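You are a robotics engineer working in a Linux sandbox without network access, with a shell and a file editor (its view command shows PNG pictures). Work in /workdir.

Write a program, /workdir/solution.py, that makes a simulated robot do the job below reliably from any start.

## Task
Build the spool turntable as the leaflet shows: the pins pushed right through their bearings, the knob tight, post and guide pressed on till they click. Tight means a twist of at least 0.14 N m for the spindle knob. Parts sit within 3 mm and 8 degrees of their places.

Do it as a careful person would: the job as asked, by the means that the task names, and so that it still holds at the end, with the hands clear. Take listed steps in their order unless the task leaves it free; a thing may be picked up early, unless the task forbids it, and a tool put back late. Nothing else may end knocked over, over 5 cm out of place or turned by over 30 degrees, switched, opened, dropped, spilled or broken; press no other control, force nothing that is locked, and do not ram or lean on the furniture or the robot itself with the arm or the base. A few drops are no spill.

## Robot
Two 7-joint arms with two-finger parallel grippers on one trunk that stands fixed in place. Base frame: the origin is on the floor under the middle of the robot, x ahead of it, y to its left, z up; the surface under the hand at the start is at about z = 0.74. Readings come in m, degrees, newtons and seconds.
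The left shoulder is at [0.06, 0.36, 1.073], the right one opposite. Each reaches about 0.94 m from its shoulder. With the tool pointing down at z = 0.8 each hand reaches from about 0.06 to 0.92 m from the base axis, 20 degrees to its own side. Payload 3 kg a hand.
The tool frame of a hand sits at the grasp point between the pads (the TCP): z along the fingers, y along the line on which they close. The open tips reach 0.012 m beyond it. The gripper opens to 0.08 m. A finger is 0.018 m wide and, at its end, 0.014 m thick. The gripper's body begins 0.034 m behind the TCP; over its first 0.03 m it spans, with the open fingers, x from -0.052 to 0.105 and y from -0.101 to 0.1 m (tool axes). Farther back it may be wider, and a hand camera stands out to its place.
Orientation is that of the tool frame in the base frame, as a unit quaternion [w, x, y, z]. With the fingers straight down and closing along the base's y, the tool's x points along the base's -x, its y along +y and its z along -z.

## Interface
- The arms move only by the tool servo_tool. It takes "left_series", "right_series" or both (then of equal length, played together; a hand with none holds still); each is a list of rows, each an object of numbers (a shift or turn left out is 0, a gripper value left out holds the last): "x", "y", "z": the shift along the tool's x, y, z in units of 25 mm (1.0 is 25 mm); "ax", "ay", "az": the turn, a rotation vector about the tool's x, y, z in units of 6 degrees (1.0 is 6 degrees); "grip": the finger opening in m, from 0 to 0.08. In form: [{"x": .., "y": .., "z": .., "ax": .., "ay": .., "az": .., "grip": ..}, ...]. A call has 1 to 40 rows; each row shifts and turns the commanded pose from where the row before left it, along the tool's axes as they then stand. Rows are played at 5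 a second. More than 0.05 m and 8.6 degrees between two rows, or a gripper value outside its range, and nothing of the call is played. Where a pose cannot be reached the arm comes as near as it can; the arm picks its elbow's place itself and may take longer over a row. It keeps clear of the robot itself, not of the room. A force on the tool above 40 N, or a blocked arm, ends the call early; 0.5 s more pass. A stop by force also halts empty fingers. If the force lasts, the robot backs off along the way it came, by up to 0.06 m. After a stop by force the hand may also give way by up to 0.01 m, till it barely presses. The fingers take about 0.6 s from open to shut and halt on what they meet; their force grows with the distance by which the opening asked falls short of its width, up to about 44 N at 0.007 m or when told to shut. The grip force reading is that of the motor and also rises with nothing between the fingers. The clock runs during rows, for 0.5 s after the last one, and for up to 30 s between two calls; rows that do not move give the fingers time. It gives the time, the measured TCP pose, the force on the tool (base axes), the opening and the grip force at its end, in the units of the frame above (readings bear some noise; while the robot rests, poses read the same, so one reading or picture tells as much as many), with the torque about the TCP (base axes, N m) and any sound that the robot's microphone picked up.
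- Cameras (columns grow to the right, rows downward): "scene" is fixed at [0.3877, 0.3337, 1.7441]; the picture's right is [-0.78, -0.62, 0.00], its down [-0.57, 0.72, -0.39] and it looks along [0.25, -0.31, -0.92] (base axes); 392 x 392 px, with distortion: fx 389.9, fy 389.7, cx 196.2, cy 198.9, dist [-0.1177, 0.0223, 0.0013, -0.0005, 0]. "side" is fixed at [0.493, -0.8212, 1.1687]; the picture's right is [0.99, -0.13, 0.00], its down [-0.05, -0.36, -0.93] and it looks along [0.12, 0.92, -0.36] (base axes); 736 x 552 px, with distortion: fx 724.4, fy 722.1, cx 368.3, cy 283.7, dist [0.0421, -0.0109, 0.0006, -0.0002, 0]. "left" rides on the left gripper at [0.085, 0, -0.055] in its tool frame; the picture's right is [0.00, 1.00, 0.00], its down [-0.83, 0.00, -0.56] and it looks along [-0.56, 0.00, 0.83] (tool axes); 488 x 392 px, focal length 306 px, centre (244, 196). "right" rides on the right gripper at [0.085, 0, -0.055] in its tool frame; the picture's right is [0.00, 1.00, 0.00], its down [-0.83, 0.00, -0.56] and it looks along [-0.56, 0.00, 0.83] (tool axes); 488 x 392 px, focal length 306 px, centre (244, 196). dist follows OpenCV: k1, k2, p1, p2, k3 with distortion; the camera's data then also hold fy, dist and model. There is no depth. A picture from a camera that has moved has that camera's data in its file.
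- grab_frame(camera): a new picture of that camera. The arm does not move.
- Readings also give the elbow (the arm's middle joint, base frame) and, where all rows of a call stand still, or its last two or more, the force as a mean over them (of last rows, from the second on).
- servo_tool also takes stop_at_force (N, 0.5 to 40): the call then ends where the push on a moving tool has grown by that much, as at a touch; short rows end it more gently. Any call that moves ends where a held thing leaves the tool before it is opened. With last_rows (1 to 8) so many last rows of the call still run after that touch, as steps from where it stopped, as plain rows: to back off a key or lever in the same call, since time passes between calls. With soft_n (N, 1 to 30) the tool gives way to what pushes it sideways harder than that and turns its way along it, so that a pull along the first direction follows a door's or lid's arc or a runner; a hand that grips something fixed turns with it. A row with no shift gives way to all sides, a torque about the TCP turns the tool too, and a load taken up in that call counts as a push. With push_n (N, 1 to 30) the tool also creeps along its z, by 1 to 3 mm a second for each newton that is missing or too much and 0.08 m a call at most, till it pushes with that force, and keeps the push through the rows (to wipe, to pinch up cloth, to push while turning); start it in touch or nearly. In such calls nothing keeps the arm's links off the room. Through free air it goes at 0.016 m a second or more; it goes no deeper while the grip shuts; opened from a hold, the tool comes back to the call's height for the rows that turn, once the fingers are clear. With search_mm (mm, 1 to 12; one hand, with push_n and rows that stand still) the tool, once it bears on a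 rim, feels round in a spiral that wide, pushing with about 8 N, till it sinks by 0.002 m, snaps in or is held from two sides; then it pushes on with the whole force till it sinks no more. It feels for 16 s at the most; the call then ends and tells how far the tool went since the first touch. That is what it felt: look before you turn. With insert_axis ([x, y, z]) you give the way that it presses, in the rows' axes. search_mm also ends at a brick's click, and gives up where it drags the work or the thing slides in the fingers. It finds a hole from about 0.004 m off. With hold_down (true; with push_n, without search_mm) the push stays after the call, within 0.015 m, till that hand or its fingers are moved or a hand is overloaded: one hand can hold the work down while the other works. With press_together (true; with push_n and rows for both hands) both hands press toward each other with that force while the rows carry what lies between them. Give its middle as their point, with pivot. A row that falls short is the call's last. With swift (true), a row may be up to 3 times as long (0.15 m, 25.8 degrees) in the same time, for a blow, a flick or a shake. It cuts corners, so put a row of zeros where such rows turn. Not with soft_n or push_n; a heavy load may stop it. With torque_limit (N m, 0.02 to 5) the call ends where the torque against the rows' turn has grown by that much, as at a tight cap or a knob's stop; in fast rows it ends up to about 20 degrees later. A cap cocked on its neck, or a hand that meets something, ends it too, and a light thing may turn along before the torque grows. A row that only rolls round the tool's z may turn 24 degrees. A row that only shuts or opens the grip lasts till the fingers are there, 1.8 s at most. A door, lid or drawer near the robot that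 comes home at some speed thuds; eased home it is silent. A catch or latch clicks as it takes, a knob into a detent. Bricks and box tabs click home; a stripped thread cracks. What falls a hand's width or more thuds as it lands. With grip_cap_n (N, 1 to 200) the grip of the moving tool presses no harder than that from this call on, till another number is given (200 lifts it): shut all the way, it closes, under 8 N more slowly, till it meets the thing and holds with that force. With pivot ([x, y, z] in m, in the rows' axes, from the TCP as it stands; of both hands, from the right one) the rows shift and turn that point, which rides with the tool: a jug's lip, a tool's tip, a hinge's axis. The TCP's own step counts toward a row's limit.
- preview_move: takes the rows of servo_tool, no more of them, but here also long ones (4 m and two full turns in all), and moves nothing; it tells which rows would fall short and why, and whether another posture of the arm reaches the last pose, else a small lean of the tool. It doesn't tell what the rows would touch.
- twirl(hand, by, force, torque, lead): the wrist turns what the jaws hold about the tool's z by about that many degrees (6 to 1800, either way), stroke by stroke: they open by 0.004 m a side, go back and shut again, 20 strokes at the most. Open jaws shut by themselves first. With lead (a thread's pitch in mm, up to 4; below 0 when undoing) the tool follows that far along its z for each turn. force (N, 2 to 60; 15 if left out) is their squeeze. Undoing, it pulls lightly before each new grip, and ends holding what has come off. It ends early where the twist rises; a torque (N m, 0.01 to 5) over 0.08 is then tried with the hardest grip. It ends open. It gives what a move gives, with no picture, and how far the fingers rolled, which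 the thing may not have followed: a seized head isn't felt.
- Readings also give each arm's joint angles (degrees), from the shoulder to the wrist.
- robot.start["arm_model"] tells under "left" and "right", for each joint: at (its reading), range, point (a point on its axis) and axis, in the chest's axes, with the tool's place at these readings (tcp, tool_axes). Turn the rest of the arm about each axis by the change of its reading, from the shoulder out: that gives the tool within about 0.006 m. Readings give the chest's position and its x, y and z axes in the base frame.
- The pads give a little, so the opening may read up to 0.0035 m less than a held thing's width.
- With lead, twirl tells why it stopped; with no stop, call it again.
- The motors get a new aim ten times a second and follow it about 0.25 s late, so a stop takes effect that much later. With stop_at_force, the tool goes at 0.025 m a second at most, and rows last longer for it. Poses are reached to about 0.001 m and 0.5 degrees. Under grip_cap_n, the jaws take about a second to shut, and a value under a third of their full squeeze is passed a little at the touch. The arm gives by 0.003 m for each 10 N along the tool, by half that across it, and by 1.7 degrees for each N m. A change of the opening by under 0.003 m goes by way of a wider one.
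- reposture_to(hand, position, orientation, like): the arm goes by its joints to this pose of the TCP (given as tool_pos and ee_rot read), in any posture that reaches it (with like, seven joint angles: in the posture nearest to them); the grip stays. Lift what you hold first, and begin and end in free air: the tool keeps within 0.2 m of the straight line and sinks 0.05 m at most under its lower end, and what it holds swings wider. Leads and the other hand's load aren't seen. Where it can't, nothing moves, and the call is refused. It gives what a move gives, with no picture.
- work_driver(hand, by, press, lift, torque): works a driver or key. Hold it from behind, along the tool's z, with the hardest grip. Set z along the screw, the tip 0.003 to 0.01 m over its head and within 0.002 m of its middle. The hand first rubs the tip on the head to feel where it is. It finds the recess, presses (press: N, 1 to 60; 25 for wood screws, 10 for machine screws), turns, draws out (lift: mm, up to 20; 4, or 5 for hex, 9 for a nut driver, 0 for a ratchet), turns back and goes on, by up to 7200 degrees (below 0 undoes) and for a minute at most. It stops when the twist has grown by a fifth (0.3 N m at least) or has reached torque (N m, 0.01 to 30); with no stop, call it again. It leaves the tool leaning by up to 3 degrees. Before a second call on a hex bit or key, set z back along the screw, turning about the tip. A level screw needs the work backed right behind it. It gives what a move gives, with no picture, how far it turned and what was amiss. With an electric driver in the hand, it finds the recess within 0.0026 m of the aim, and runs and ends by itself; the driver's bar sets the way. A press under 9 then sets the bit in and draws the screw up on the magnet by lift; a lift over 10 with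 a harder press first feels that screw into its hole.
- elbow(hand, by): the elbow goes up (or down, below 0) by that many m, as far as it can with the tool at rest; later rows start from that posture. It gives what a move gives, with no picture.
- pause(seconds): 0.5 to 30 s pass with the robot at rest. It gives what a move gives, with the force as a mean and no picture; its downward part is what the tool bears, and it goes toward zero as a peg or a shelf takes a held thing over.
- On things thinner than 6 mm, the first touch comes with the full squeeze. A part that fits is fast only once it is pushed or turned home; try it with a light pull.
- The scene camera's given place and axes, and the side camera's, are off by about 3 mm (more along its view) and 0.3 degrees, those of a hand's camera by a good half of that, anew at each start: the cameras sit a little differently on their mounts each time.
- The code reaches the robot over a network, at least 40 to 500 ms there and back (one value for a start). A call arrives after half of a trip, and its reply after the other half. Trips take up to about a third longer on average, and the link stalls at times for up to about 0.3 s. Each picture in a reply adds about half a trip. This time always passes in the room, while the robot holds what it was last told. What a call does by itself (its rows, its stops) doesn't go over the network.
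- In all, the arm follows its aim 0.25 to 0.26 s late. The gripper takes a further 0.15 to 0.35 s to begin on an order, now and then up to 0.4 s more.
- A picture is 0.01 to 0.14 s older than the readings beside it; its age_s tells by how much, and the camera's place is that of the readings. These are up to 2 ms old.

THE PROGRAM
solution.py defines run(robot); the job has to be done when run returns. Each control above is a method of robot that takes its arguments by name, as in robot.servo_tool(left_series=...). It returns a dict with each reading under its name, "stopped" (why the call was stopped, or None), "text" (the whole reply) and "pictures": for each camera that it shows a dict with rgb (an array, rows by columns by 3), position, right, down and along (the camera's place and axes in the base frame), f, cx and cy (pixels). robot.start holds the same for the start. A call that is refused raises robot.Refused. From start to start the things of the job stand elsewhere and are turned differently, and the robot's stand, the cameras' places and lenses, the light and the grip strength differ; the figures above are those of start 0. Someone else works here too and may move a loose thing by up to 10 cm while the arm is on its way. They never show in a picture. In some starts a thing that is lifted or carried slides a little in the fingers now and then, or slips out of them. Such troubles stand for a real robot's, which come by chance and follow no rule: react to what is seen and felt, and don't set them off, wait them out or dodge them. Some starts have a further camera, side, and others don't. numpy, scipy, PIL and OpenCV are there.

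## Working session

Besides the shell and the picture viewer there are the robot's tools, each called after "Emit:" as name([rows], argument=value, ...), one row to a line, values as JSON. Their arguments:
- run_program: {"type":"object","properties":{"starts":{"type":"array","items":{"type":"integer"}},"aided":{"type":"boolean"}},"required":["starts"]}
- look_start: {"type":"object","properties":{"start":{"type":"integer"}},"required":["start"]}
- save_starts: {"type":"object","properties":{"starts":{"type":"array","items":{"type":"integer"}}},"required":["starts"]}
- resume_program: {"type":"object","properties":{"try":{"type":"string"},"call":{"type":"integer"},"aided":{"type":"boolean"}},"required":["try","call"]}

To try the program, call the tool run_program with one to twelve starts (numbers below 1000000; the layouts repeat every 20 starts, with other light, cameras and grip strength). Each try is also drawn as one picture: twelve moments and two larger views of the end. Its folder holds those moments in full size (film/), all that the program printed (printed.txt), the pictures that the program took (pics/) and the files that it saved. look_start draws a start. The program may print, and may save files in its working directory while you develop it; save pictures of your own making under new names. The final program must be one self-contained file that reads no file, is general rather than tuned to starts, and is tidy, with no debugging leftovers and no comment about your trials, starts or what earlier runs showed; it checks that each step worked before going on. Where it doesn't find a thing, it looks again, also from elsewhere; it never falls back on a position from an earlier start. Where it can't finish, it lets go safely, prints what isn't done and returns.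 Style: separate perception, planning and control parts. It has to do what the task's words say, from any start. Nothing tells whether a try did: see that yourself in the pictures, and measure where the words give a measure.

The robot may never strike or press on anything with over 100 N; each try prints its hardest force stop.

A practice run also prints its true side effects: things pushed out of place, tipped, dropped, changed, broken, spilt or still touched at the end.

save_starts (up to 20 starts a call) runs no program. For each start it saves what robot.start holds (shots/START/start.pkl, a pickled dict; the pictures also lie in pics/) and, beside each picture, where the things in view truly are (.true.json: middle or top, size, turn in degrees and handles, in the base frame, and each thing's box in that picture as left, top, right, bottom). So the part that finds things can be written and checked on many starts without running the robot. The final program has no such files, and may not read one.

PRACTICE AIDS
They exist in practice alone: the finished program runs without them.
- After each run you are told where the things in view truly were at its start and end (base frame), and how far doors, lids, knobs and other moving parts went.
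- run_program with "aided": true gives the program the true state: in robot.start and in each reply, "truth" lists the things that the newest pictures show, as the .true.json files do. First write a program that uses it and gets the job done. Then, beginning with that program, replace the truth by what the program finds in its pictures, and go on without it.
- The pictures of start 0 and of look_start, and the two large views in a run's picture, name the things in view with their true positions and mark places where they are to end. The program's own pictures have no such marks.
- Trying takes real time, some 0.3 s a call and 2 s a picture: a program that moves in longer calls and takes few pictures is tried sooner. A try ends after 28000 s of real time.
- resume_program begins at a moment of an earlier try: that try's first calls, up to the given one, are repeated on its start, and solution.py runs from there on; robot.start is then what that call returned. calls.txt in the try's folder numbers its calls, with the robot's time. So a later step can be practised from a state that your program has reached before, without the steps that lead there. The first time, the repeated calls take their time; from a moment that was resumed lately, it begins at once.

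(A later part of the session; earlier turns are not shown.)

```bash
cd /workdir && cat dev/src/a_geometry.py dev/src/b_shapes.py
```

```text
"""Builds the spool turntable in the order of its leaflet.

Perception fits edge models of the parts to the pictures of the two hand cameras. Planning picks
grips, routes and viewpoints that are in easy reach and clear of the leaflet. Control moves a hand,
mostly by touch. The job ties them together: it fetches a part, fits it and looks whether it sits,
and after a setback it looks again and tries anew.
"""
import copy
import functools
import itertools
from dataclasses import dataclass, replace

import cv2
import numpy as np
from scipy.spatial import cKDTree
from scipy.spatial.transform import Rotation

MM = 0.001
X, Y, Z = np.eye(3)


# ======================================================================================
# Geometry
# ======================================================================================

def unit(v):
    return v / np.maximum(np.linalg.norm(v, axis=-1, keepdims=True), 1e-12)


def turn(axis, degrees):
    return Rotation.from_rotvec(np.radians(degrees) * np.asarray(axis, float)).as_matrix()


def rotvec(matrix):
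    return Rotation.from_matrix(matrix).as_rotvec()


def heading(v):
    return float(np.degrees(np.arctan2(v[1], v[0])))


def wrap(degrees, period=360.0):
    return (degrees + period / 2) % period - period / 2


def angle_between(a, b):
    return float(np.degrees(np.arccos(np.clip(unit(a) @ unit(b), -1, 1))))


def swing(a, b):
    """The smallest rotation that takes direction a to direction b."""
    axis = np.cross(a, b)
    if np.linalg.norm(axis) < 1e-9:
        axis = np.cross(a, X if abs(unit(a)[0]) < 0.9 else Y)
    return turn(unit(axis), angle_between(a, b))


class Pose:
    """A rigid placement: position p and rotation matrix R."""

    def __init__(self, p=(0, 0, 0), R=None):
        self.p = np.array(p, float)
        self.R = np.eye(3) if R is None else np.array(R, float)

    def __matmul__(self, other):
        return Pose(self.p + self.R @ other.p, self.R @ other.R)

    def __call__(self, points):
        return np.asarray(points, float) @ self.R.T + self.p

    def inv(self):
        return Pose(-self.R.T @ self.p, self.R.T)

    def shifted(self, offset):
        return Pose(self.p + offset, self.R)

    def raised(self, millimetres):
        return self.shifted(millimetres * MM * Z)

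    def nudged(self, step):
        """Shifted by step[:3] and turned in place by step[3:] (radians), in the outer axes."""
        return Pose(self.p + step[:3], Rotation.from_rotvec(step[3:]).as_matrix() @ self.R)

    def spun(self, degrees):
        """Turned in place about the vertical."""
        return Pose(self.p, turn(Z, degrees) @ self.R)

    def righted(self, pivot, up=Z):
        """Swung about one of its points till its z lies along up."""
        R = swing(self.z, up) @ self.R
        return Pose(self(pivot) - R @ pivot, R)

    def toward(self, other, share):
        return self.nudged(share * np.r_[other.p - self.p, rotvec(other.R @ self.R.T)])

    def gap(self, other):
        """Distance (m) and angle (degrees) to another pose."""
        return (float(np.linalg.norm(other.p - self.p)),
                float(np.degrees(np.linalg.norm(rotvec(self.R.T @ other.R)))))

    x = property(lambda self: self.R[:, 0])
    y = property(lambda self: self.R[:, 1])
    z = property(lambda self: self.R[:, 2])
    yaw = property(lambda self: wrap(heading(self.y) - 90))


def at(x=0.0, y=0.0, z=0.0, yaw=0.0):
    """An upright pose, given in mm and degrees."""
    return Pose(np.array([x, y, z]) * MM, turn(Z, yaw))


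def slab(origin, direction, half):
    """Where rays enter and leave the layer from -half to half."""
    direction = np.where(np.abs(direction) < 1e-12, 1e-12, direction)
    a, b = (-half - origin) / direction, (half - origin) / direction
    return np.minimum(a, b), np.maximum(a, b)


def circle_span(origin, direction, radius):
    """Where rays enter and leave an endless cylinder about z (an empty span if they miss)."""
    a = np.maximum((direction[:, :2] ** 2).sum(1), 1e-15)
    b = (origin[:, :2] * direction[:, :2]).sum(1)
    disc = b * b - a * ((origin[:, :2] ** 2).sum(1) - radius ** 2)
    root = np.sqrt(np.maximum(disc, 0))
    return np.where(disc > 0, (-b - root) / a, 1.0), np.where(disc > 0, (-b + root) / a, -1.0)


SKIN = 0.15 * MM


def sample_count(length):
    return int(np.clip(2.07 * np.sqrt(length / MM) + 0.17 * length / MM, 3, 140))


def line_samples(a, b):
    n = sample_count(np.linalg.norm(b - a))
    share = (np.arange(n)[:, None] + 1.0) / (n + 1)
    return a + share * (b - a), np.tile(unit(b - a), (n, 1))


class Tube:
    """A cylinder, maybe bored, from low to high along an axis through a point (all in mm)."""

    def __init__(self, radius, low, high, bore=0.0, through=(0, 0, 0), axis=Z, rims=(-1, 1)):
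        self.radius, self.bore, self.half = radius * MM, bore * MM, (high - low) / 2 * MM
        self.pose = Pose((np.array(through, float) + axis * (low + high) / 2) * MM, swing(Z, axis))
        self.rims = rims

    def ring(self, radius, side, count):
        a = (np.arange(count) + 0.5) * 2 * np.pi / count
        points = np.c_[radius * np.cos(a), radius * np.sin(a), np.full(count, side * self.half)]
        return points, np.c_[-np.sin(a), np.cos(a), np.zeros(count)]

    def edges(self, eye):
        found = [self.ring(r, side, sample_count(2 * np.pi * r) + 8)
                 for r in (self.radius, self.bore) if r for side in self.rims]
        reach = np.hypot(eye[0], eye[1])
        if self.half > 1.1 * MM and reach > self.radius:
            for side in (-1, 1):
                a = np.arctan2(eye[1], eye[0]) + side * np.arccos(self.radius / reach)
                flank = self.radius * np.array([np.cos(a), np.sin(a), 0])
                found.append(line_samples(flank - self.half * Z, flank + self.half * Z))
        return found

    def blocks(self, origin, direction, grow):
        near, far = slab(origin[:, 2], direction[:, 2], max(self.half + grow, 1e-6))
        a, b = circle_span(origin, direction, self.radius + grow)
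        near, far = np.maximum(np.maximum(near, a), 0), np.minimum(np.minimum(far, b), 1)
        hit = near < far
        if self.bore > max(grow, 0):
            a, b = circle_span(origin, direction, self.bore - grow)
            hit &= ~((a <= near) & (far <= b))
        return hit

    def hull(self):
        return np.vstack([self.ring(self.radius, side, 20)[0] for side in (-1, 1)])


class Box:
    """A block between the given bounds (mm)."""

    def __init__(self, xs, ys, zs):
        bounds = np.sort(np.array([xs, ys, zs], float)) * MM
        self.half = (bounds[:, 1] - bounds[:, 0]) / 2
        self.pose = Pose(bounds.mean(1))

    def edges(self, eye):
        return [line_samples(a, b) for a, b in itertools.combinations(self.hull(), 2)
                if np.count_nonzero(a != b) == 1]

    def blocks(self, origin, direction, grow):
        near, far = slab(origin, direction, self.half + grow)
        return np.maximum(near.max(1), 0) < np.minimum(far.min(1), 1)

    def hull(self):
        return np.array(list(itertools.product((-1, 1), repeat=3))) * self.half


class Wire:
    """A bare straight edge between two points (mm)."""

    def __init__(self, a, b):
        self.ends, self.pose = np.array([a, b], float) * MM, Pose()

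    def edges(self, eye):
        return [line_samples(*self.ends)]

    def blocks(self, origin, direction, grow):
        return np.zeros(len(origin), bool)

    def hull(self):
        return self.ends


def placed(solids, pose):
    """Copies of the solids, moved as a group."""
    copies = [copy.copy(solid) for solid in solids]
    for solid in copies:
        solid.pose = pose @ solid.pose
    return copies


class Shape:
    """A rigid body made of tubes and boxes."""

    def __init__(self, solids):
        self.solids = solids
        self.hulls = [s.pose(s.hull()) for s in solids]
        self.points = np.vstack(self.hulls)
        self.middle = (self.points.min(0) + self.points.max(0)) / 2

    def core(self):
        """The solids that look the same however the body is turned about z."""
        return Shape([s for s in self.solids if isinstance(s, Tube)
                      and s.pose.z[2] > 0.99 and np.hypot(*s.pose.p[:2]) < 0.1 * MM])

    def edges(self, eye):
        """Points and tangents along all edges and outlines for an eye, in the body's frame."""
        points, tangents = [], []
        for solid in self.solids:
            for p, t in solid.edges(solid.pose.inv()(eye)):
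                points.append(solid.pose(p))
                tangents.append(t @ solid.pose.R.T)
        return np.vstack(points), np.vstack(tangents)

    def hides(self, points, eye, grow=-SKIN):
        hidden = np.zeros(len(points), bool)
        for solid in self.solids:
            back = solid.pose.inv()
            local = back(points)
            hidden |= solid.blocks(local, back(eye) - local, grow)
        return hidden


# ======================================================================================
# The kit and the gripper (mm). A part's frame lies on the floor under it, with z up.
# ======================================================================================

FORK_ANGLES = (60, 180, 300)
FORK_RADIUS = 52.1
AXLE_HEIGHT = 22.0
DISC_TOP = 7.7
SOCKET_RADIUS = 122.05
PIN_LENGTH = 34.8


def socket_solids(start):
    """The post's socket and the arm that carries it, from that radius outward."""
    return [Tube(10.85, DISC_TOP, 20.8, 5.2, through=(SOCKET_RADIUS, 0, 0)),
            Wire((start, -15.85, DISC_TOP), (131, -15.85, DISC_TOP)),
            Wire((start, 15.85, DISC_TOP), (131, 15.85, DISC_TOP)),
            Wire((138, -10, DISC_TOP), (138, 10, DISC_TOP))]


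def base_solids():
    solids = [Tube(77.9, 0, DISC_TOP, rims=(1,)), *socket_solids(77),
              Tube(8.85, DISC_TOP, 30.4), Tube(3.8, 30.4, 63.7)]
    fork = []
    for side in (-1, 1):
        low, high = sorted((FORK_RADIUS + side * 4.1, FORK_RADIUS + side * 10.37))
        fork += [Tube(7.35, low, high, 4.8, through=(0, 0, AXLE_HEIGHT), axis=X),
                 Box((low, high), (-6.35, 6.35), (DISC_TOP, 17)),
                 Box((FORK_RADIUS - 4, FORK_RADIUS + 4), (side * 10, side * 12.45),
                     (DISC_TOP, 15.4))]
    return solids + [solid for angle in FORK_ANGLES for solid in placed(fork, at(yaw=angle))]


def around(solids, step):
    return [solid for angle in range(0, 360, step) for solid in placed(solids, at(yaw=angle))]


@dataclass(frozen=True)
class Colour:
    hue: float
    spread: float
    palest: float
    richest: float = 1.0


CREAM, GREY = Colour(42, 15, 0.09, 0.4), Colour(0, 180, 0.0, 0.2)
RED, ORANGE, YELLOW = Colour(-2, 13, 0.3), Colour(22, 9, 0.4), Colour(44, 9, 0.45)
GREEN, TEAL = Colour(131, 20, 0.25), Colour(188, 15, 0.3)


@dataclass(frozen=True, eq=False)
class Part:
    """A kind of part, as it stands or lies: how it looks and how it is taken."""
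    name: str
    shape: Shape
    colour: Colour
    period: float               # it looks the same after so many degrees about z; 0 if round
    grip_point: tuple           # where the TCP goes
    width: float                # what the jaws read when they hold it
    grip_step: float = 15       # degrees between the ways round that the jaws can take it
    grip_phase: float = 0       # the first of these ways
    coloured: tuple = (0.6, 1)  # the least and the greatest share of it that shows its colour
    roundish: bool = True       # its round core alone is enough to find it by
    slants: tuple = (0,)        # degrees about its y at which to look for it

    @property
    def outline(self):
        return self.shape.core if self.roundish else self.shape

    @property
    def opening(self):
        """How far the jaws open to get round it (m)."""
        return (self.width + 12) * MM


BEARING_SOLIDS = [Tube(10.85, -3.5, 3.5, 4.25), Tube(9.3, -3.5, 3.5, 5.7)]
BASE = Part("base", Shape(base_solids()), CREAM, 360, (0, 0, 67.5), 7.5, coloured=(0.4, 1))
SOCKET = replace(BASE, shape=Shape(socket_solids(100)), coloured=(0, 1))
ROLLER = Part("fork bearing", Shape(placed(BEARING_SOLIDS, Pose(11 * MM * Z, turn(X, 90)))),
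              RED, 180, (0, 0, 22), 6.8, 180, coloured=(0.04, 0.65), roundish=False)
FAR_ROLLER = replace(ROLLER, colour=GREY, coloured=(0.3, 1))
BEARING = Part("hub bearing", Shape(placed(BEARING_SOLIDS, at(z=3.5))),
               RED, 0, (0, 0, 13), 21.5, coloured=(0.08, 0.65))
PIN = Part("pin", Shape([Box((-6.65, 6.65), (-6.85, 6.85), (0.35, 13.65)),
                         Tube(3.8, 6.65, 26, through=(0, 0, 7), axis=X),
                         Tube(2.4, 26, 28, through=(0, 0, 7), axis=X, rims=(1,))]),
           YELLOW, 360, (-3, 0, 14.5), 13.3, 180, roundish=False)
PLATTER = Part("platter", Shape([Tube(80, 0, 4.8, 43, rims=(1,)), Tube(17.9, 4.8, 13, 5.5, rims=()),
                                 Tube(17.9, 13, 20, 12.3, rims=(1,))]
                                + around([Box((17, 43), (-4, 4), (4, 4.8))], 60)),
               TEAL, 60, (0, 0, 21), 35.4, 60, 30)
COLLAR = Part("collar", Shape([Tube(25.5, 0.3, 13.7, 18.8)]), ORANGE, 0, (0, 0, 15), 50.4)
KNOB = Part("knob", Shape([Tube(13.1, 0, 12.9, 4.15)]
                          + around([Box((12.6, 14.8), (-2.7, 2.7), (0, 12.9))], 45)),
            GREEN, 45, (0, 0, 15.5), 28.8, 45, 22.5)
POST = Part("post", Shape([Tube(7.5, 13.3, 49.8), Tube(5, 49.8, 61.8), Tube(5, 1.2, 13.3)]),
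            GREY, 0, (0, 0, 44), 14.1)
GUIDE = Part("guide", Shape([Tube(9.4, 0.2, 16.6),
                             Tube(8.85, -3.85, 3.85, 4.6, through=(0, 0, 23.3), axis=X)]),
             RED, 180, (0, 0, 30), 7.5, 180, 90, roundish=False)


def toppled(radius, waist):
    """The pose of a part that has fallen toward -x, in a frame under its waist (mm)."""
    return Pose(radius * MM * Z, turn(Y, -90)) @ at(z=-waist)


def on_its_side(part, pose, width):
    return Part(part.name, Shape(placed(part.shape.solids, pose)), part.colour, 360,
                (0, 0, 14.5), width, 180, roundish=False, slants=(0, 20))


def by_its_ends(part, height, *offsets):
    """Ways to take a part that lies along its x so that what is beside it is not in the way."""
    return [replace(part, grip_point=(part.shape.middle[0] / MM, offset, height), grip_phase=90,
                    width=np.ptp(part.shape.points[:, 0]) / MM) for offset in offsets]


TOPPLED_POST = toppled(7.5, 31.5)
FALLEN = {ROLLER: replace(BEARING, name=ROLLER.name),
          POST: on_its_side(POST, TOPPLED_POST, POST.width),
          GUIDE: on_its_side(GUIDE, toppled(9.4, 12), 18.2)}
WAYS_TO_TAKE = {ROLLER: [ROLLER, *by_its_ends(ROLLER, 16, 0, 6, -6)],
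                PIN: [PIN, *by_its_ends(PIN, 15, 4, -4)],
                FALLEN[POST]: [*by_its_ends(FALLEN[POST], 19, 0), FALLEN[POST],
                               *by_its_ends(FALLEN[POST], 15, 5, -5)],
                FALLEN[GUIDE]: [FALLEN[GUIDE], *by_its_ends(FALLEN[GUIDE], 15, 5, -5)]}


def pad_edges(opening):
    """The straight edges of the finger pads that a hand's camera sees, in the tool frame."""
    wires = []
    for side in (-1, 1):
        def y(outward):
            return side * (opening / MM / 2 + outward)
        wires += [Wire((8.83, y(0.5), 9.1), (8.83, y(5), 9.1)),
                  Wire((8.83, y(5), 9.1), (8.83, y(9.4), 9.1)),
                  Wire((8.83, y(9.4), 9.1), (8.83, y(9.4), -5.8)),
                  Wire((8.83, y(14.3), 9.1), (8.83, y(14.3), -5.8)),
                  Wire((-8.83, y(0), -5.83), (-8.83, y(8), -5.83)),
                  Wire((-8.83, y(0.1), -5.8), (-8.83, y(0.1), 0))]
    return wires


def finger_shape(opening):
    """The fingers as solids that hide what lies behind them, in the tool frame."""
    half, solids = opening / MM / 2, []
    for side in (-1, 1):
        solids.append(Box((-8.8, 8.8), (side * half, side * (half + 14.3)), (-6, 9.3)))
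        solids.append(Box((-5.5, 5.5), (side * half, side * (half + 14.3)), (9, 12)))
        for step in range(4):
            solids.append(Box((-9.3 - step / 2, 9.3 + step / 2),
                              (side * (half + 7.5 + 2.3 * step), side * (half + 17.5 + 3 * step)),
                              (-6 - 4.5 * step, -10.5 - 4.5 * step)))
    return Shape(solids)
```

```bash
cd /workdir && cat dev/src/e_plan.py dev/src/f_hand.py; sed -n 315,340p dev/src/g_job.py
```

```text
# ======================================================================================
# Planning
# ======================================================================================

TABLE = 0.74
TALLEST = 92 * MM
PLATTER_LEVELS = (38, 56)   # the heights (mm) at which a dropped part may lie on the turntable
KNOB_TORQUE = 0.26
HAND_BODY = Shape([Box((-24, 24), (-104, 104), (-33.5, -100)),
                   Box((0, 110), (-20, 20), (-46, -100)), Box((-56, 0), (-22, 22), (-43, -100))])
WRIST = Shape([Tube(60, -290, -110)])
HAND_POINTS = np.vstack([HAND_BODY.points, WRIST.points, finger_shape(0.06).points])
LYING_PLACE = at(x=130)
NO_POINTS = np.zeros((0, 3))


@dataclass(frozen=True)
class Step:
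    """One part's place in the turntable."""
    name: str
    part: Part
    seat: Pose          # where the part ends up, in the base's frame
    lead: tuple         # the way from there to where it is just clear, in its own frame (mm)
    ledge: float = 0.0  # the height at which the fingertips land on the work (mm)
    slack: float = 2.0  # how much too high the hand may be stopped with the part going in (mm)
    asides: tuple = ()  # where along the line of the jaws to try again if it is stopped (mm)


STEPS = [
    *(Step(f"bearing {n} in its fork", ROLLER, at(yaw=angle) @ at(FORK_RADIUS, 0, 10.5, 90),
           (0, 0, 27), ledge=29.4, slack=6, asides=(0.6, -0.6, 1.2, -1.2, 0.3, -0.3))
      for n, angle in enumerate(FORK_ANGLES, 1)),
    *(Step(f"pin {n} through its bearing", PIN, at(yaw=angle) @ at(69.6, 0, 15, 180), (-28, 0, 0))
      for n, angle in enumerate(FORK_ANGLES, 1)),
    Step("platter on the spindle", PLATTER, at(z=32.3), (0, 0, 36)),
    Step("bearing in the hub", BEARING, at(z=46.2), (0, 0, 23), ledge=52.3),
    Step("collar over the hub", COLLAR, at(z=37.2), (0, 0, 19)),
    Step("knob tight on the spindle", KNOB, at(z=53.7), (0, 0, 15), slack=1.5),
    Step("post clicked into its socket", POST, at(SOCKET_RADIUS, 0, 7.8), (0, 0, 17), slack=7),
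    Step("guide clicked onto the post", GUIDE, at(SOCKET_RADIUS, 0, 58.3), (0, 0, 17), slack=7)]


def pointing_down(point, yaw=0.0, lean=0.0):
    """A tool pose with the fingers down; with a lean, the camera looks down more steeply."""
    return Pose(point, turn(Z, yaw) @ turn(Y, 180 + lean))


def viewpoint(target, distance, yaw=0.0, lean=0.0):
    """The tool pose at which its camera looks at a point from that distance."""
    tool = pointing_down(target, yaw, lean)
    return tool.shifted(-tool.R @ NOMINAL_MOUNT(distance * Z))


def survey_poses(side, round_number):
    """Viewpoints that cover one half of the table; each round looks from other places."""
    xs, ys = (((0.46, 0.68), (0.14, 0.41)), ((0.36, 0.55, 0.74), (0.05, 0.29, 0.52)))[
        round_number % 2]
    return [viewpoint((x, side * y, TABLE), 0.28, -side * 12 * (round_number % 4), 20)
            for n, y in enumerate(ys) for x in (xs if n % 2 == 0 else xs[::-1])]


def side_view(points, yaw, side, shape, pose):
    """A viewpoint to one side of the points from which a body hides the fewest of them."""
    middle, distance = points.mean(0), 0.15 + 0.7 * np.ptp(points, axis=0).max()
    upper = pose.inv()(points[points[:, 2] >= middle[2]])
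    tools = [viewpoint(middle, distance, yaw - side * wider) @ at(y=80 * side)
             for wider in (0, 25, -20, 50, 75)]
    return min(tools, key=lambda tool: round(
        shape.hides(upper, (pose.inv() @ tool)(NOMINAL_MOUNT.p)).mean(), 1))


def open_hand(part):
    """The hand as it comes down to take a part."""
    return Shape(HAND_BODY.solids + finger_shape(part.opening).solids)


def fouls(body, tool, obstacles, margin=0.0):
    """Whether a body that comes down with the tool to this pose meets any of the points."""
    near = obstacles[np.linalg.norm(obstacles - tool.p, axis=1) < 0.16]
    return len(near) > 0 and body.hides(tool.inv()(near), 10 * Z, margin).any()


class Arm:
    """What one arm can do with its tool pointing down."""

    NEAREST, FARTHEST, TWIST = 0.28, 0.77, 135
    EASY_POSTURE = [0, -20, 0, 150, 0, 50, 0]

    def __init__(self, start, name):
        model = start["arm_model"][name]
        self.shoulder = np.add(start["chest position"], model["point"][0])
        self.side = int(np.sign(self.shoulder[1]))
        self.middle = np.mean(model["range"][-1]) * np.sign(model["axis"][-1][2])
        self.rest = pointing_down(self.shoulder + (0.3, 0.17 * self.side, -0.03))

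    def outreach(self, tool):
        """The level way from the shoulder to the wrist."""
        return (tool((0, 0, -0.21)) - self.shoulder) * (1, 1, 0)

    def overreach(self, tool):
        """How far the wrist is beyond its easy range; below 0 if it is too close."""
        reach = np.linalg.norm(self.outreach(tool))
        return reach - np.clip(reach, self.NEAREST, self.FARTHEST)

    def twist(self, tool):
        """How far the last joint is from the middle of its range, anticlockwise."""
        return wrap(tool.yaw - heading(self.outreach(tool)) - self.middle)

    def sweep(self, start, goal):
        """Poses along a straight move that turns the way the last joint can."""
        spin = (self.twist(goal) - self.twist(start)
                + heading(self.outreach(goal)) - heading(self.outreach(start)))
        unspun = Pose(goal.p, turn(Z, -spin) @ goal.R)
        distance, lean = start.gap(unspun)
        count = int(max(distance / 0.04, np.hypot(spin, lean) / 8)) + 1
        return [start.toward(unspun, share).nudged(np.r_[0, 0, 0, np.radians(share * spin) * Z])
                for share in np.arange(1, count + 1) / count]


class Planner:
    """Chooses tool poses and routes that are in easy reach and clear of the leaflet."""

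    def __init__(self):
        self.leaflet = None

    def clearance(self, tool):
        return self.leaflet.clearances(tool(HAND_POINTS)).min() if self.leaflet else 1.0

    def cramp(self, arm, tool):
        """0 for a pose with room to spare, about 1 where it gets tight and more beyond."""
        return ((arm.overreach(tool) / 0.015) ** 2
                + (max(abs(arm.twist(tool)) - arm.TWIST, 0) / 10) ** 2
                + (max(0.025 - self.clearance(tool), 0) / 0.012) ** 2)

    def cost(self, arm, tool):
        return self.cramp(arm, tool) + 0.2 * (tool.yaw / 180) ** 2 + 0.1 * (
            arm.twist(tool) / 180) ** 2

    def has_room(self, arm, part, grasp, obstacles):
        return self.cramp(arm, grasp) < 2.5 and not fouls(open_hand(part), grasp, obstacles)

    def eased(self, arm, tool):
        """A pose like this one that is in easy reach and clear of the leaflet."""
        tool = tool.shifted(-arm.overreach(tool) * unit(arm.outreach(tool)))
        while self.clearance(tool) < 0.025:
            tool = tool.shifted(5 * MM * self.leaflet.normal)
        return tool

    def route(self, arm, start, goal, height):
        """Up to that height, across and down to the goal."""
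        up, over = (pose.shifted(max(height - pose.p[2], 0) * Z) for pose in (start, goal))
        return [up, *(self.eased(arm, pose) for pose in arm.sweep(up, over)), over, goal]

    def best_seat(self, arm, step, base, grip):
        """Of the like ways to seat a part held so, the easiest and its cost."""
        def cost(seat):
            tool = base @ seat @ at(*step.lead) @ grip.inv()
            if step.part is KNOB:
                return self.cramp(arm, tool) + abs(arm.twist(tool) - arm.TWIST) / 180
            return self.cost(arm, tool)
        seat = min((step.seat @ at(yaw=yaw) for yaw in range(0, 360, step.part.period or 15)),
                   key=cost)
        return seat, cost(seat)

    def best_grasp(self, arm, part, pose, obstacles, litter, use=None, leans=(0,)):
        """The tool pose at which to take a part.

        The hand stays above the obstacle points, if need be with a slight tilt or a higher grip,
        and the fingers stay beside the litter points. With a use, which is a step and the frame of
        its seat, the grip is also one with which that step is easy.
        """
        pose, point = pose.righted(part.shape.middle), at(*part.grip_point).p
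        hand, options = open_hand(part), []
        for yaw, lean in itertools.product(np.arange(part.grip_phase, 360, part.grip_step), leans):
            plain = pose @ pointing_down(point, yaw, lean)
            near = np.abs((pose @ pointing_down(point, yaw)).inv()(litter)) / MM
            trodden = (near[:, 0] < 13) & (np.abs(near[:, 1] - part.width / 2 - 12) < 12)
            cost = self.cost(arm, plain) + 0.03 * trodden.sum() + 0.05 * abs(lean)
            if use:
                cost += self.best_seat(arm, *use, plain.inv() @ pose)[1]
            for rise, tilt in itertools.product(range(6), (0, -6, 6)):
                tool = plain.raised(rise) @ Pose(R=turn(X, tilt))
                strain = 0.4 * rise + 0.15 * abs(tilt) + 20 * fouls(hand, tool, obstacles)
                options.append((cost + strain, tool))
        return min(options, key=lambda option: option[0])[1]

    def free_site(self, arm, unusable, obstacles):
        """A place on the table with room, along its x, for the hand to lean over low."""
        tree = cKDTree(unusable)

        def under(site, points, length, half_width):
            x, y, _ = site.inv()(points).T / MM
            return np.count_nonzero((x > -30) & (x < length) & (np.abs(y) < half_width))

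        def cost(site):
            near = unusable[tree.query_ball_point(site(70 * MM * X), 0.15)]
            tools = [place @ pointing_down(20 * MM * Z, lean=lean)
                     for place, lean in ((site @ LYING_PLACE, 0), (site, 60), (site, 0))]
            return (sum(self.cost(arm, tool) for tool in tools) + 0.1 * under(site, near, 165, 35)
                    + 0.01 * under(site, near, 150, 110) + 0.2 * under(site, obstacles, 180, 120))
        return min((at(x, arm.side * y, TABLE / MM, yaw) @ at(x=-70)
                    for x in range(340, 781, 20) for y in range(0, 601, 20)
                    for yaw in range(0, 360, 30)), key=cost)

    def base_shift(self, base, work, obstacles, litter):
        """The least slide of the base over free table that gives the arms room for the work.

        work lists (arm, step) for what is still to be done.
        """
        def want_of_room(arm, step, moved):
            ready, point = moved @ step.seat @ at(*step.lead), at(*step.part.grip_point).p
            tools = [ready @ pointing_down(point, step.part.grip_phase + yaw) for yaw in (0, 180)]
            return min(self.cramp(arm, tool) + 20 * fouls(HAND_BODY, tool, obstacles, 4 * MM)
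                       for tool in tools)

        def cost(shift):
            moved = base.shifted(shift)
            worst = max(want_of_room(arm, step, moved) for arm, step in work)
            swept = np.count_nonzero(footprint(moved, litter) & ~footprint(base, litter))
            return worst + np.linalg.norm(shift) / 0.03 + 0.5 * shift.any() + 0.03 * swept
        return min([np.zeros(3)] + [length * turn(Z, way) @ X for way in range(0, 360, 20)
                                    for length in np.arange(0.015, 0.14, 0.015)], key=cost)


def footprint(base, points):
    """Which of the points lie under the base or just beside it."""
    x, y, _ = base.inv()(points).T / MM
    return (np.hypot(x, y) < 88) | ((x > 0) & (x < 148) & (np.abs(y) < 26))


# ======================================================================================
# Control
# ======================================================================================

WIDE_OPEN = 0.08
TIP = 12 * MM
GIVE = 0.3 * MM


class Setback(Exception):
    """Something went wrong that another attempt may mend."""


class Impasse(Exception):
    """The job cannot go on."""


@dataclass
class Load:
    part: Part
    grip: Pose      # the part's pose in the tool frame
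    origin: Pose    # where it was taken from
    for_fitting: bool = False
    failures: int = 0


def rows_along(start, poses, stride):
    """Servo rows of at most that stride which lead from start through the poses."""
    rows = []
    for goal in poses:
        distance, angle = start.gap(goal)
        count = int(max(distance / stride, angle / 8.5)) + 1
        stops = [start.toward(goal, n / count) for n in range(count + 1)]
        for before, after in zip(stops, stops[1:]):
            change = before.inv() @ after
            values = np.r_[change.p / 0.025, np.degrees(rotvec(change.R)) / 6]
            rows.append(dict(zip(("x", "y", "z", "ax", "ay", "az"), values.tolist())))
        start = goal
    return rows


class Hand:
    """One arm with its gripper and camera."""

    def __init__(self, robot, name):
        self.robot, self.name, self.reply = robot, name, robot.start
        self.arm = Arm(robot.start, name)
        self.mount, self.cast, self.bias = NOMINAL_MOUNT, 1.0, np.zeros(3)
        self.aim = self.pose
        self.load, self.clicked = None, False

    def reading(self, what):
        return self.reply[f"{self.name}_{what}"]

    @property
    def pose(self):
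        orientation = Rotation.from_quat(np.roll(self.reading("ee_rot"), -1))
        return Pose(self.reading("tool_pos") + self.bias, orientation.as_matrix())

    @property
    def width(self):
        return self.reading("width")

    @property
    def has_lost_load(self):
        return bool(self.load) and self.width < 0.5 * self.load.part.width * MM

    @property
    def is_contorted(self):
        """Whether the upper arm or the wrist has turned over, which leaves them little play."""
        joints = self.reading("joint angles")
        return max(abs(joints[2]), abs(joints[4])) > 130

    @property
    def travel_height(self):
        """The height at which the fingers and their load pass over everything on the table."""
        hang = self.load.grip(self.load.part.shape.points)[:, 2].max() if self.load else 0
        return TABLE + TALLEST + max(hang, TIP)

    def look(self):
        """A new picture. Its camera data place the tool better than the readings do."""
        picture = self.robot.grab_frame(camera=self.name)["pictures"][self.name]
        view = View(picture, self.width, self.mount, self.cast)
        change = view.tool.p - self.pose.p
        self.bias, self.aim = self.bias + change, self.aim.shifted(change)
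        return view

    def play(self, rows, **options):
        """Play servo rows. Tells whether they were stopped early."""
        for first in range(0, len(rows), 40):
            try:
                self.reply = self.robot.servo_tool(
                    **{f"{self.name}_series": rows[first:first + 40]}, **options)
            except self.robot.Refused as refusal:
                self.aim = self.pose
                raise Setback(f"a move was refused ({refusal})") from refusal
            self.clicked |= any(sound in str(self.reply.get("heard"))
                                for sound in ("snap", "click"))
            if self.reply["stopped"]:
                return True
        return False

    def move(self, *poses, stride=0.045, opening=None):
        """Go through the poses in free air."""
        rows = rows_along(self.aim, poses, stride)
        if opening is not None:
            rows[0]["grip"] = opening
        trust = min(0.3 + self.aim.gap(poses[-1])[0] / 0.15, 1)
        if self.play(rows):
            self.aim = self.pose
            raise Setback(self.reply["stopped"])
        miss, askew = poses[-1].gap(self.pose)
        self.aim = Pose(poses[-1].toward(self.pose, trust if miss < 2.5 * MM else 1).p,
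                        poses[-1].toward(self.pose, 0.3 if askew < 1.5 else 1).R)

    def recover_posture(self):
        """Go to the rest pose by the joints, so as to arrive in an easy posture."""
        self.move(self.aim.raised(50))
        orientation = np.roll(Rotation.from_matrix(self.arm.rest.R).as_quat(), 1)
        try:
            self.reply = self.robot.reposture_to(
                hand=self.name, position=self.arm.rest.p.tolist(),
                orientation=orientation.tolist(), like=Arm.EASY_POSTURE)
        except self.robot.Refused as refusal:
            print(f"The {self.name} arm stays in its posture: {refusal}")
        self.aim = self.pose

    def settle(self, goal):
        """Go to a pose close by, and correct what the arm misses it by."""
        for _ in range(3):
            self.move(goal, stride=0.01)
            if self.pose.gap(goal)[0] < 0.8 * MM:
                return
        if self.pose.gap(goal)[0] > 4 * MM:
            raise Setback("the hand does not get to where it is sent")

    def probe(self, goal, force=3.0, stride=1.2 * MM):
        """Go slowly toward a pose. Tells whether a touch, felt twice at one place, ended it."""
        touch = None
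        for _ in range(5):
            start = self.aim
            if not self.play(rows_along(start, [goal], stride), stop_at_force=force):
                self.aim = goal
                return False
            if "as much as was asked" not in self.reply["stopped"]:
                self.aim = self.pose
                raise Setback(self.reply["stopped"])
            way = goal.p - start.p
            share = (self.pose.p - start.p) @ way / (way @ way + 1e-9)
            self.aim = start.toward(goal, np.clip(share, 0, 1))
            if touch and touch.gap(self.pose)[0] < 1 * MM:
                break
            touch = self.pose
        return True

    def bear_down(self, force, rows, **options):
        """Play rows while pushing along the fingers, then ease off. Tells what stopped them."""
        self.play(rows, push_n=force, **options)
        stopped, pushing = self.reply["stopped"] or "", self.reading("wrist_force")[2]
        self.aim = self.pose
        if pushing > 1.5:
            self.play([{"z": -pushing * GIVE / 0.025}])
        return stopped

    def roll(self, degrees):
        """Turn the tool clockwise about its fingers, in free air."""
        count = int(abs(degrees) / 23) + 1
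        self.play([{"az": degrees / count / 6}] * count)
        self.aim = self.pose

    def set_opening(self, opening):
        self.play([{"grip": float(np.clip(opening, 0, WIDE_OPEN))}])

    def grasp(self, width):
        """Shut the jaws on a thing about so wide, without a blow. Gives their opening (mm)."""
        for margin in (2.5, 6):
            self.set_opening((width + margin) * MM)
            self.set_opening(0)
            if self.reading("grasp_force") > 15:
                break
        return self.width / MM

    def release(self):
        self.set_opening(self.width + 9 * MM)
        self.load = None
            litter = bench.litter(views, pose.p[2], [(form.shape, pose)])
            ways = np.roll(WAYS_TO_TAKE.get(form, [form]), -self.misses)
            if ways[0] is part:
                grasp = planner.best_grasp(hand.arm, part, pose, obstacles, litter,
                                           (step, bench.base))
                if planner.has_room(hand.arm, part, grasp, obstacles):
                    self.take(hand, part, pose, grasp)
                    hand.load.for_fitting = True
                    return hand
            self.lay_ready(hand, step, sighting, ways, litter)
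        raise Impasse(f"no {part.name} is to be seen")

    def lay_ready(self, hand, step, sighting, ways, litter):
        """Bring a part to a free site, by the first of the ways that has room, and right it."""
        bench, planner, obstacles = self.bench, self.planner, self.bench.obstacles()
        stopover, site = replace(step, part=sighting.part, seat=LYING_PLACE), bench.free_site(hand)
        grasps = {way: planner.best_grasp(hand.arm, way, sighting.pose, obstacles, litter,
                                          (stopover, site), range(-24, 37, 12)) for way in ways}
        way = max(ways, key=lambda way: planner.has_room(hand.arm, way, grasps[way], obstacles))
        self.take(hand, way, sighting.pose, grasps[way])
        self.set_down(hand, site @ planner.best_seat(hand.arm, stopover, site, hand.load.grip)[0])
        bench.note(step.part, [site @ LYING_PLACE @ at(x=10)])
        if sighting.part is not step.part:
            self.stand_up(hand, sighting.part, site)

    def size_up(self, hand, part, lead):
```

```bash
cd /workdir && cat dev/src/c_camera.py; cat dev/debug.py
```

```text
# ======================================================================================
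# Perception: cameras and edge fitting
# ======================================================================================

LOOK = unit(np.array([-0.085, 0, 0.125]))
NOMINAL_MOUNT = Pose((0.085, 0, -0.055), np.array([Y, np.cross(LOOK, Y), LOOK]).T)
DIRECTIONS = 8


def stated_camera(picture):
    axes = np.array([picture["right"], picture["down"], picture["along"]], float).T
    return Pose(picture["position"], Rotation.from_matrix(axes).as_matrix())


def weakest_way(merits, normals):
    """The mean merit of edge points, weighted toward the direction in which it is lowest."""
    angles = np.arange(DIRECTIONS) * np.pi / DIRECTIONS
    facing = (np.c_[np.cos(angles), np.sin(angles)] @ normals.T) ** 4 + 1e-6
    return np.tensordot(facing / facing.sum(1, keepdims=True), merits, 1).min(0)


class View:
    """One picture from a hand's camera, with the pose of the tool when it was taken."""

    def __init__(self, picture, opening, mount=NOMINAL_MOUNT, cast=1.0):
        self.rgb = np.asarray(picture["rgb"])
        self.focal = float(picture["f"])
        self.centre = np.array([picture["cx"], picture["cy"]]) - 0.5
        self.size = np.array(self.rgb.shape[1::-1])
        self.tool = stated_camera(picture) @ NOMINAL_MOUNT.inv()
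        self.opening, self.fingers, self.held = opening, finger_shape(opening), []
        self.recalibrate(mount, cast)

    def recalibrate(self, mount, cast):
        self.mount = mount
        self.smooth = cv2.GaussianBlur((self.rgb / cast).astype(np.float32), (0, 0), 0.6)

    @property
    def camera(self):
        return self.tool @ self.mount

    def project(self, points):
        local = self.camera.inv()(points)
        return local[..., :2] / np.maximum(local[..., 2:], 1e-3) * self.focal + self.centre

    def rays(self, pixels):
        flat = (np.asarray(pixels) - self.centre) / self.focal
        return flat @ self.camera.R[:, :2].T + self.camera.z

    def on_level(self, pixels, height):
        """The points at that height which show at the pixels."""
        eye, rays = self.camera.p, self.rays(pixels)
        return eye + rays * (height - eye[2]) / np.minimum(rays[..., 2:], -1e-3)

    def hsv(self):
        return cv2.cvtColor(self.smooth, cv2.COLOR_RGB2HSV)

    def mask(self, colour):
        hue, richness, light = np.moveaxis(self.hsv, 2, 0)
        return ((np.abs(wrap(hue - colour.hue)) <= colour.spread) & (light > 12)
                & (richness >= colour.palest) & (richness <= colour.richest))

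    def covered(self, pixels, shape, pose, grow=0.0):
        """Which of the pixels a body covers."""
        back, eye = pose.inv(), self.camera.p
        return shape.hides(back(eye + self.rays(pixels)), back(eye), grow)

    def shows(self, points):
        """Which points are in the picture and behind neither the fingers nor a known body."""
        pixels, eye = self.project(points), self.camera.p
        seen = (pixels > 4).all(1) & (pixels < self.size - 5).all(1)
        for shape, pose, grow in [(self.fingers, self.tool, 0.3 * MM)] + [
                (shape, pose, -SKIN) for shape, pose in self.held]:
            back = pose.inv()
            seen[seen] = ~shape.hides(back(points[seen]), back(eye), grow)
        return seen

    def visible_edges(self, shape, pose):
        """Edge points of a body that the picture shows: place, pixel and the edge's normal."""
        eye = pose.inv()(self.camera.p)
        points, tangents = shape.edges(eye)
        keep = ~shape.hides(points, eye)
        keep[keep] = self.shows(pose(points[keep]))
        places = pose(points[keep])
        pixels = self.project(places)
        along = unit(self.project(pose(points[keep] + 1e-4 * tangents[keep])) - pixels)
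        return places, pixels, np.c_[-along[:, 1], along[:, 0]]

    def nearest_edges(self, pixels, normals, reach):
        """How far along each normal the picture has an edge (pixels), and how strong it is."""
        steps = np.arange(-reach - 1.5, reach + 1.51, 0.5)
        across = pixels[:, None] + steps[None, :, None] * normals[:, None]
        along = np.c_[-normals[:, 1], normals[:, 0]][:, None]
        profile = 0
        for offset in (-0.8, 0, 0.8):
            grid = (across + offset * along).astype(np.float32)
            profile = profile + cv2.remap(self.smooth, grid[..., 0], grid[..., 1],
                                          cv2.INTER_CUBIC, borderMode=cv2.BORDER_REPLICATE) / 3
        slope = np.linalg.norm(profile[:, 2:] - profile[:, :-2], axis=2)
        before, middle, after, steps = slope[:, :-2], slope[:, 1:-1], slope[:, 2:], steps[2:-2]
        merit = ((middle >= after) & (middle > before)) * np.sqrt(middle) * np.exp(
            -0.5 * (steps / (0.7 * reach)) ** 2)
        best = np.arange(len(pixels)), merit.argmax(1)
        a, b, c = before[best], middle[best], after[best]
        found = merit[best] > 0
        offset = steps[best[1]] + 0.25 * (a - c) / np.minimum(a - 2 * b + c, -1e-6)
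        return np.where(found, offset, 0), b * found

    def edge_maps(self):
        """For each direction, how clearly every pixel lies on an edge across it (0 to 1)."""
        dx = cv2.Sobel(self.smooth, -1, 1, 0, scale=0.125)
        dy = cv2.Sobel(self.smooth, -1, 0, 1, scale=0.125)
        whole = np.sqrt((dx ** 2 + dy ** 2).sum(2)) + 1e-3
        maps = []
        for a in np.arange(DIRECTIONS) * np.pi / DIRECTIONS:
            slope = np.linalg.norm(np.cos(a) * dx + np.sin(a) * dy, axis=2)
            maps.append((slope / whole) ** 4 * slope ** 2 / (slope ** 2 + 8.0 ** 2))
        return np.array(maps, np.float32)

    def edge_merit(self, pixels, normals):
        """How clearly each edge point lies on a like edge at each of its trial pixels."""
        which = np.round(np.arctan2(normals[:, 1], normals[:, 0]) / np.pi * DIRECTIONS)
        cells = np.clip(np.round(pixels).astype(int), 0, self.size - 1)
        return self.edge_maps[which.astype(int)[:, None] % DIRECTIONS, cells[..., 1], cells[..., 0]]

    def best_shift(self, pixels, normals, reach):
        """The shift in the picture that lays edge points on edges best, and how well."""
        shifts = np.mgrid[-reach:reach + 1, -reach:reach + 1].reshape(2, -1).T
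        merits = weakest_way(self.edge_merit(np.round(pixels).astype(int)[:, None] + shifts,
                                             normals), normals)
        return shifts[merits.argmax()], float(merits.max())


def leeway(x, y, z, roll, pitch, yaw, axes=np.eye(3)):
    """Weights that let a fit stray by about so many mm and degrees along the given axes."""
    spread = np.maximum(np.r_[np.array([x, y, z]) * MM, np.radians([roll, pitch, yaw])], 1e-7)
    frame = np.kron(np.eye(2), axes)
    return frame @ np.diag(spread ** -2) @ frame.T


def fit_pose(shape, start, views, weights, reaches=(4, 3, 2, 1.5, 1.5)):
    """Move a body till its edges lie on those of the pictures.

    Gives the pose and the share of the visible edge points that found an edge.
    """
    pose, support = start, 0.0
    for reach in reaches:
        rows, gaps, strengths = [], [], []
        for view in views:
            places, pixels, normals = view.visible_edges(shape, pose)
            if len(places) < 8:
                continue
            gap, strength = view.nearest_edges(pixels, normals, reach)
            local = view.camera.inv()(places)
            pull = np.c_[normals, -(normals * local[:, :2]).sum(1) / local[:, 2]]
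            pull = (pull * view.focal / local[:, 2:]) @ view.camera.R.T
            rows.append(np.c_[pull, np.cross(places - pose.p, pull)])
            gaps.append(gap)
            strengths.append(strength)
        if not rows:
            return pose, 0.0
        rows, gaps, strengths = np.vstack(rows), np.concatenate(gaps), np.concatenate(strengths)
        home = np.r_[start.p - pose.p, rotvec(start.R @ pose.R.T)]
        step = np.zeros(6)
        for _ in range(6):
            trust = np.clip((strengths - 2) / 15, 0, 1) / (
                1 + ((gaps - rows @ step) / (0.25 * reach)) ** 2)
            step = np.linalg.solve(rows.T @ (rows * trust[:, None]) + weights,
                                   rows.T @ (trust * gaps) + weights @ home)
        pose = pose.nudged(step)
        support = float(np.mean((np.abs(gaps - rows @ step) < 0.8) & (strengths > 4)))
    return pose, support


def colour_cast(view):
    """The camera's tint, from the pale things in its picture."""
    pixels = view.smooth.reshape(-1, 3)
    light = pixels.mean(1)
    pale = (light > np.median(light)) & (np.ptp(pixels, axis=1) < 0.3 * light)
    return np.median(pixels[pale] / light[pale, None], axis=0) if pale.any() else np.ones(3)


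def find_mount(views):
    """Where the camera really sits on its gripper, from where its pictures show the pads."""
    lens = Pose(NOMINAL_MOUNT.p)
    pads = Shape(placed(pad_edges(views[0].opening), lens.inv()))
    own = [copy.copy(view) for view in views]
    for view in own:
        view.tool, view.mount, view.fingers = Pose(), NOMINAL_MOUNT, pads
    starts = []
    for view in own:
        tries = []
        for depth in np.arange(-8, 8.1, 1.0) * MM:
            pose = lens.shifted(depth * unit(-lens.p))
            _, pixels, normals = view.visible_edges(pads, pose)
            shift, merit = view.best_shift(pixels, normals, 28)
            tries.append((merit, pose.shifted(NOMINAL_MOUNT.R[:, :2] @ shift * 0.093 / view.focal)))
        starts.append(max(tries, key=lambda t: t[0])[1])
    weights = leeway(3, 3, 3, 0.1, 0.1, 0.2, NOMINAL_MOUNT.R)
    pose, _ = max((fit_pose(pads, start, own, weights, (3, 2, 1.5, 1.5)) for start in starts),
                  key=lambda fit: fit[1])
    return lens @ pose.inv() @ NOMINAL_MOUNT


# ---- DEV ONLY ----
import pickle,sys,time,traceback
np.set_printoptions(suppress=True,linewidth=200,precision=1)
_S=dict(n=0,calls=0,log=None,truth=None,t=0,job=None)
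def log(*a):
    _S['log']=_S['log'] or open('log.txt','w'); print(f"{_S['calls']}",*a,file=_S['log'],flush=True)
def fp(P): return f"{P.p/MM}|{P.yaw:.0f}"
def _caller():
    f=sys._getframe(2); ns=[]
    while f and len(ns)<3:
        if f.f_code.co_name not in('w','<listcomp>','<dictcomp>','<genexpr>','look_from'): ns.append(f.f_code.co_name)
        f=f.f_back
    return ns
def _wrap(owner,name,after=None,before=None):
    g=globals(); old=getattr(owner,name) if owner else g[name]
    def w(*a,**k):
        c=_caller()
        if before: before(c,*a,**k)
        r=old(*a,**k)
        if after: after(c,r,*a,**k)
        return r
    setattr(owner,name,w) if owner else g.__setitem__(name,w)
class _Robot:
    def __init__(s,r): s.r=r; s.start=r.start; s.Refused=r.Refused
    def __getattr__(s,n):
        def f(**k):
            _S['calls']+=1; r=getattr(s.r,n)(**k)
            if n=='grab_frame': _S['pic']=r['pictures'][k['camera']]; _S['truth']=r.get('truth')
            return r
        return f
def _pr(P): return None if P is None else (P.p,P.R)
def _look(c,v,h):
    _S['n']+=1; b=_S['job'].bench; f=f"{_S['calls']:03d}_{c[0]}"; v.tag=f
    cv2.imwrite(f+'.png',v.rgb[:,:,::-1])
    pickle.dump(dict(pic={k:x for k,x in _S['pic'].items() if k!='rgb'},mount=_pr(h.mount),cast=h.cast,w=h.width,truth=_S['truth'],hand=h.name,base=_pr(b.base),done=len(b.done),load=h.load and (h.load.part.name,_pr(h.load.grip))),open(f+'.pkl','wb'))
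_wrap(Hand,'look',_look)
def _play(c,r,h,rows,**k):
    x=[l[:200] for l in h.reply['text'].split('\n') if not l.startswith(('left_','right_','chest','time_s','left joints','right joints','stops so far')) and 'as much as was asked' not in l]
    log(' ','.' if not(k or x) else '>',h.name[0],'<'.join(c[:2]),len(rows),k or '','STOP' if r else '',fp(h.pose),'F',np.array(h.reading('wrist_force')),'Tz',h.reading('torque')[2],'w',round(h.width/MM,1),round(h.reading('grasp_force')),'t',round(h.reply['time_s']),x or '')
    J=np.abs(h.reading('joint angles')); _S['J']=np.maximum(_S.get('J',0),J)
_wrap(Hand,'play',_play)
_wrap(Hand,'settle',lambda c,r,h,g:log('  settle err',(h.pose.p-g.p)/MM))
_wrap(Bench,'spot',lambda c,r,b,v,p,*a:c[0]!='take_stock' and log('  spot',p.name,v.tag,[f'{fp(s.pose)} {s.score:.2f}' for s in r[:5]]))
_wrap(Bench,'take_stock',lambda c,r,b,*a:[log('  leads',k,*[(P.p[:2]/MM).round() for P in v]) for k,v in b.leads.items()])
_wrap(None,'refine',lambda c,r,*a:log('  refine',r.part.name,fp(r.pose),round(r.score,2),'FALLEN'*(r.part in FALLEN.values()),round(angle_between(r.pose.z,Z)) or ''))
_wrap(None,'find_mount',lambda c,r,*a:log('  mount',(r.p-NOMINAL_MOUNT.p)/MM))
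_wrap(None,'find_leaflet',lambda c,r,*a:log('  leaflet',r and (r.origin/MM,r.normal*100,r.ends/MM)))
_wrap(None,'fit_held',lambda c,r,v,p,g:log('  held',p.name,r.pose.p/MM,'d',(r.pose.p-g.p)/MM,np.degrees(rotvec(r.pose.R@g.R.T)),round(r.score,2)))
_wrap(None,'fit_pose',lambda c,r,s,P,*a,**k:c[0] in('take','shows_at') and log('  '+c[0],fp(r[0]),'d',(r[0].p-P.p)/MM,round(wrap(r[0].yaw-P.yaw),1),round(r[1],2)))
_wrap(None,'follow',lambda c,r,s,P,*a:log('  follow',fp(r.pose),'d',(r.pose.p-P.p)/MM,round(wrap(r.pose.yaw-P.yaw),1),round(r.score,2)))
def _state(c,j,step):
    b=j.bench; log('STEP',step.name); lf=b.planner.leaflet
    pickle.dump(dict(calls=_S['calls'],hands=[(_pr(h.mount),h.cast,h.bias,_pr(h.aim)) for h in b.hands],leaflet=lf and lf.__dict__,base=_pr(b.base),th=b.table_heights,done=len(b.done),leads={k:[_pr(P) for P in v] for k,v in b.leads.items()}),open(f'state{len(b.done)}.pk','wb'))
_wrap(Job,'install',before=_state)
_print=print
def _setback(s,*a): Exception.__init__(s,*a); log('SETBACK',*a); _S['setbacks']=_S.get('setbacks',0)+1; assert _S['setbacks']<=MAX_SETBACKS,'dev: too many setbacks'
Setback.__init__=_setback
def _restore(b):
    s=pickle.load(open(RESUME,'rb')); _S['calls']=s['calls']
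    for h,(m,c,bi,a) in zip(b.hands,s['hands']): h.mount,h.cast,h.bias,h.aim=Pose(*m),c,bi,Pose(*a)
    if s['leaflet']: b.planner.leaflet=Leaflet.__new__(Leaflet); b.planner.leaflet.__dict__=s['leaflet']
    b.base=Pose(*s['base']); b.leads={k:[Pose(*P) for P in v] for k,v in s['leads'].items()}; b.rounds=1; b.table_heights=s.get('th',[.74])
    for st in STEPS[:s['done']]: b.add(st)
def run(robot):
    if RESUME: Bench.get_bearings=_restore
    _S['job']=j=Job(_Robot(robot))
    try: j.run()
    except AssertionError: print('dev stop')
    except Exception: log(traceback.format_exc()); print(traceback.format_exc()[-400:])
    log('END done',len(j.bench.done),'J',_S['J'].round())
_wrap(Job,'take',before=lambda c,j,h,p,P,g:log('  grasp plan',fp(g),'lean',round(angle_between(g.z,-Z)),'cramp',round(j.planner.cramp(h.arm,g),2)))
_wrap(Hand,'recover_posture',lambda c,r,h:log('  reposture site',h.reading('joint angles'),h.reply['stopped']),lambda c,h:log('  contorted site',h.reading('joint angles')))
```

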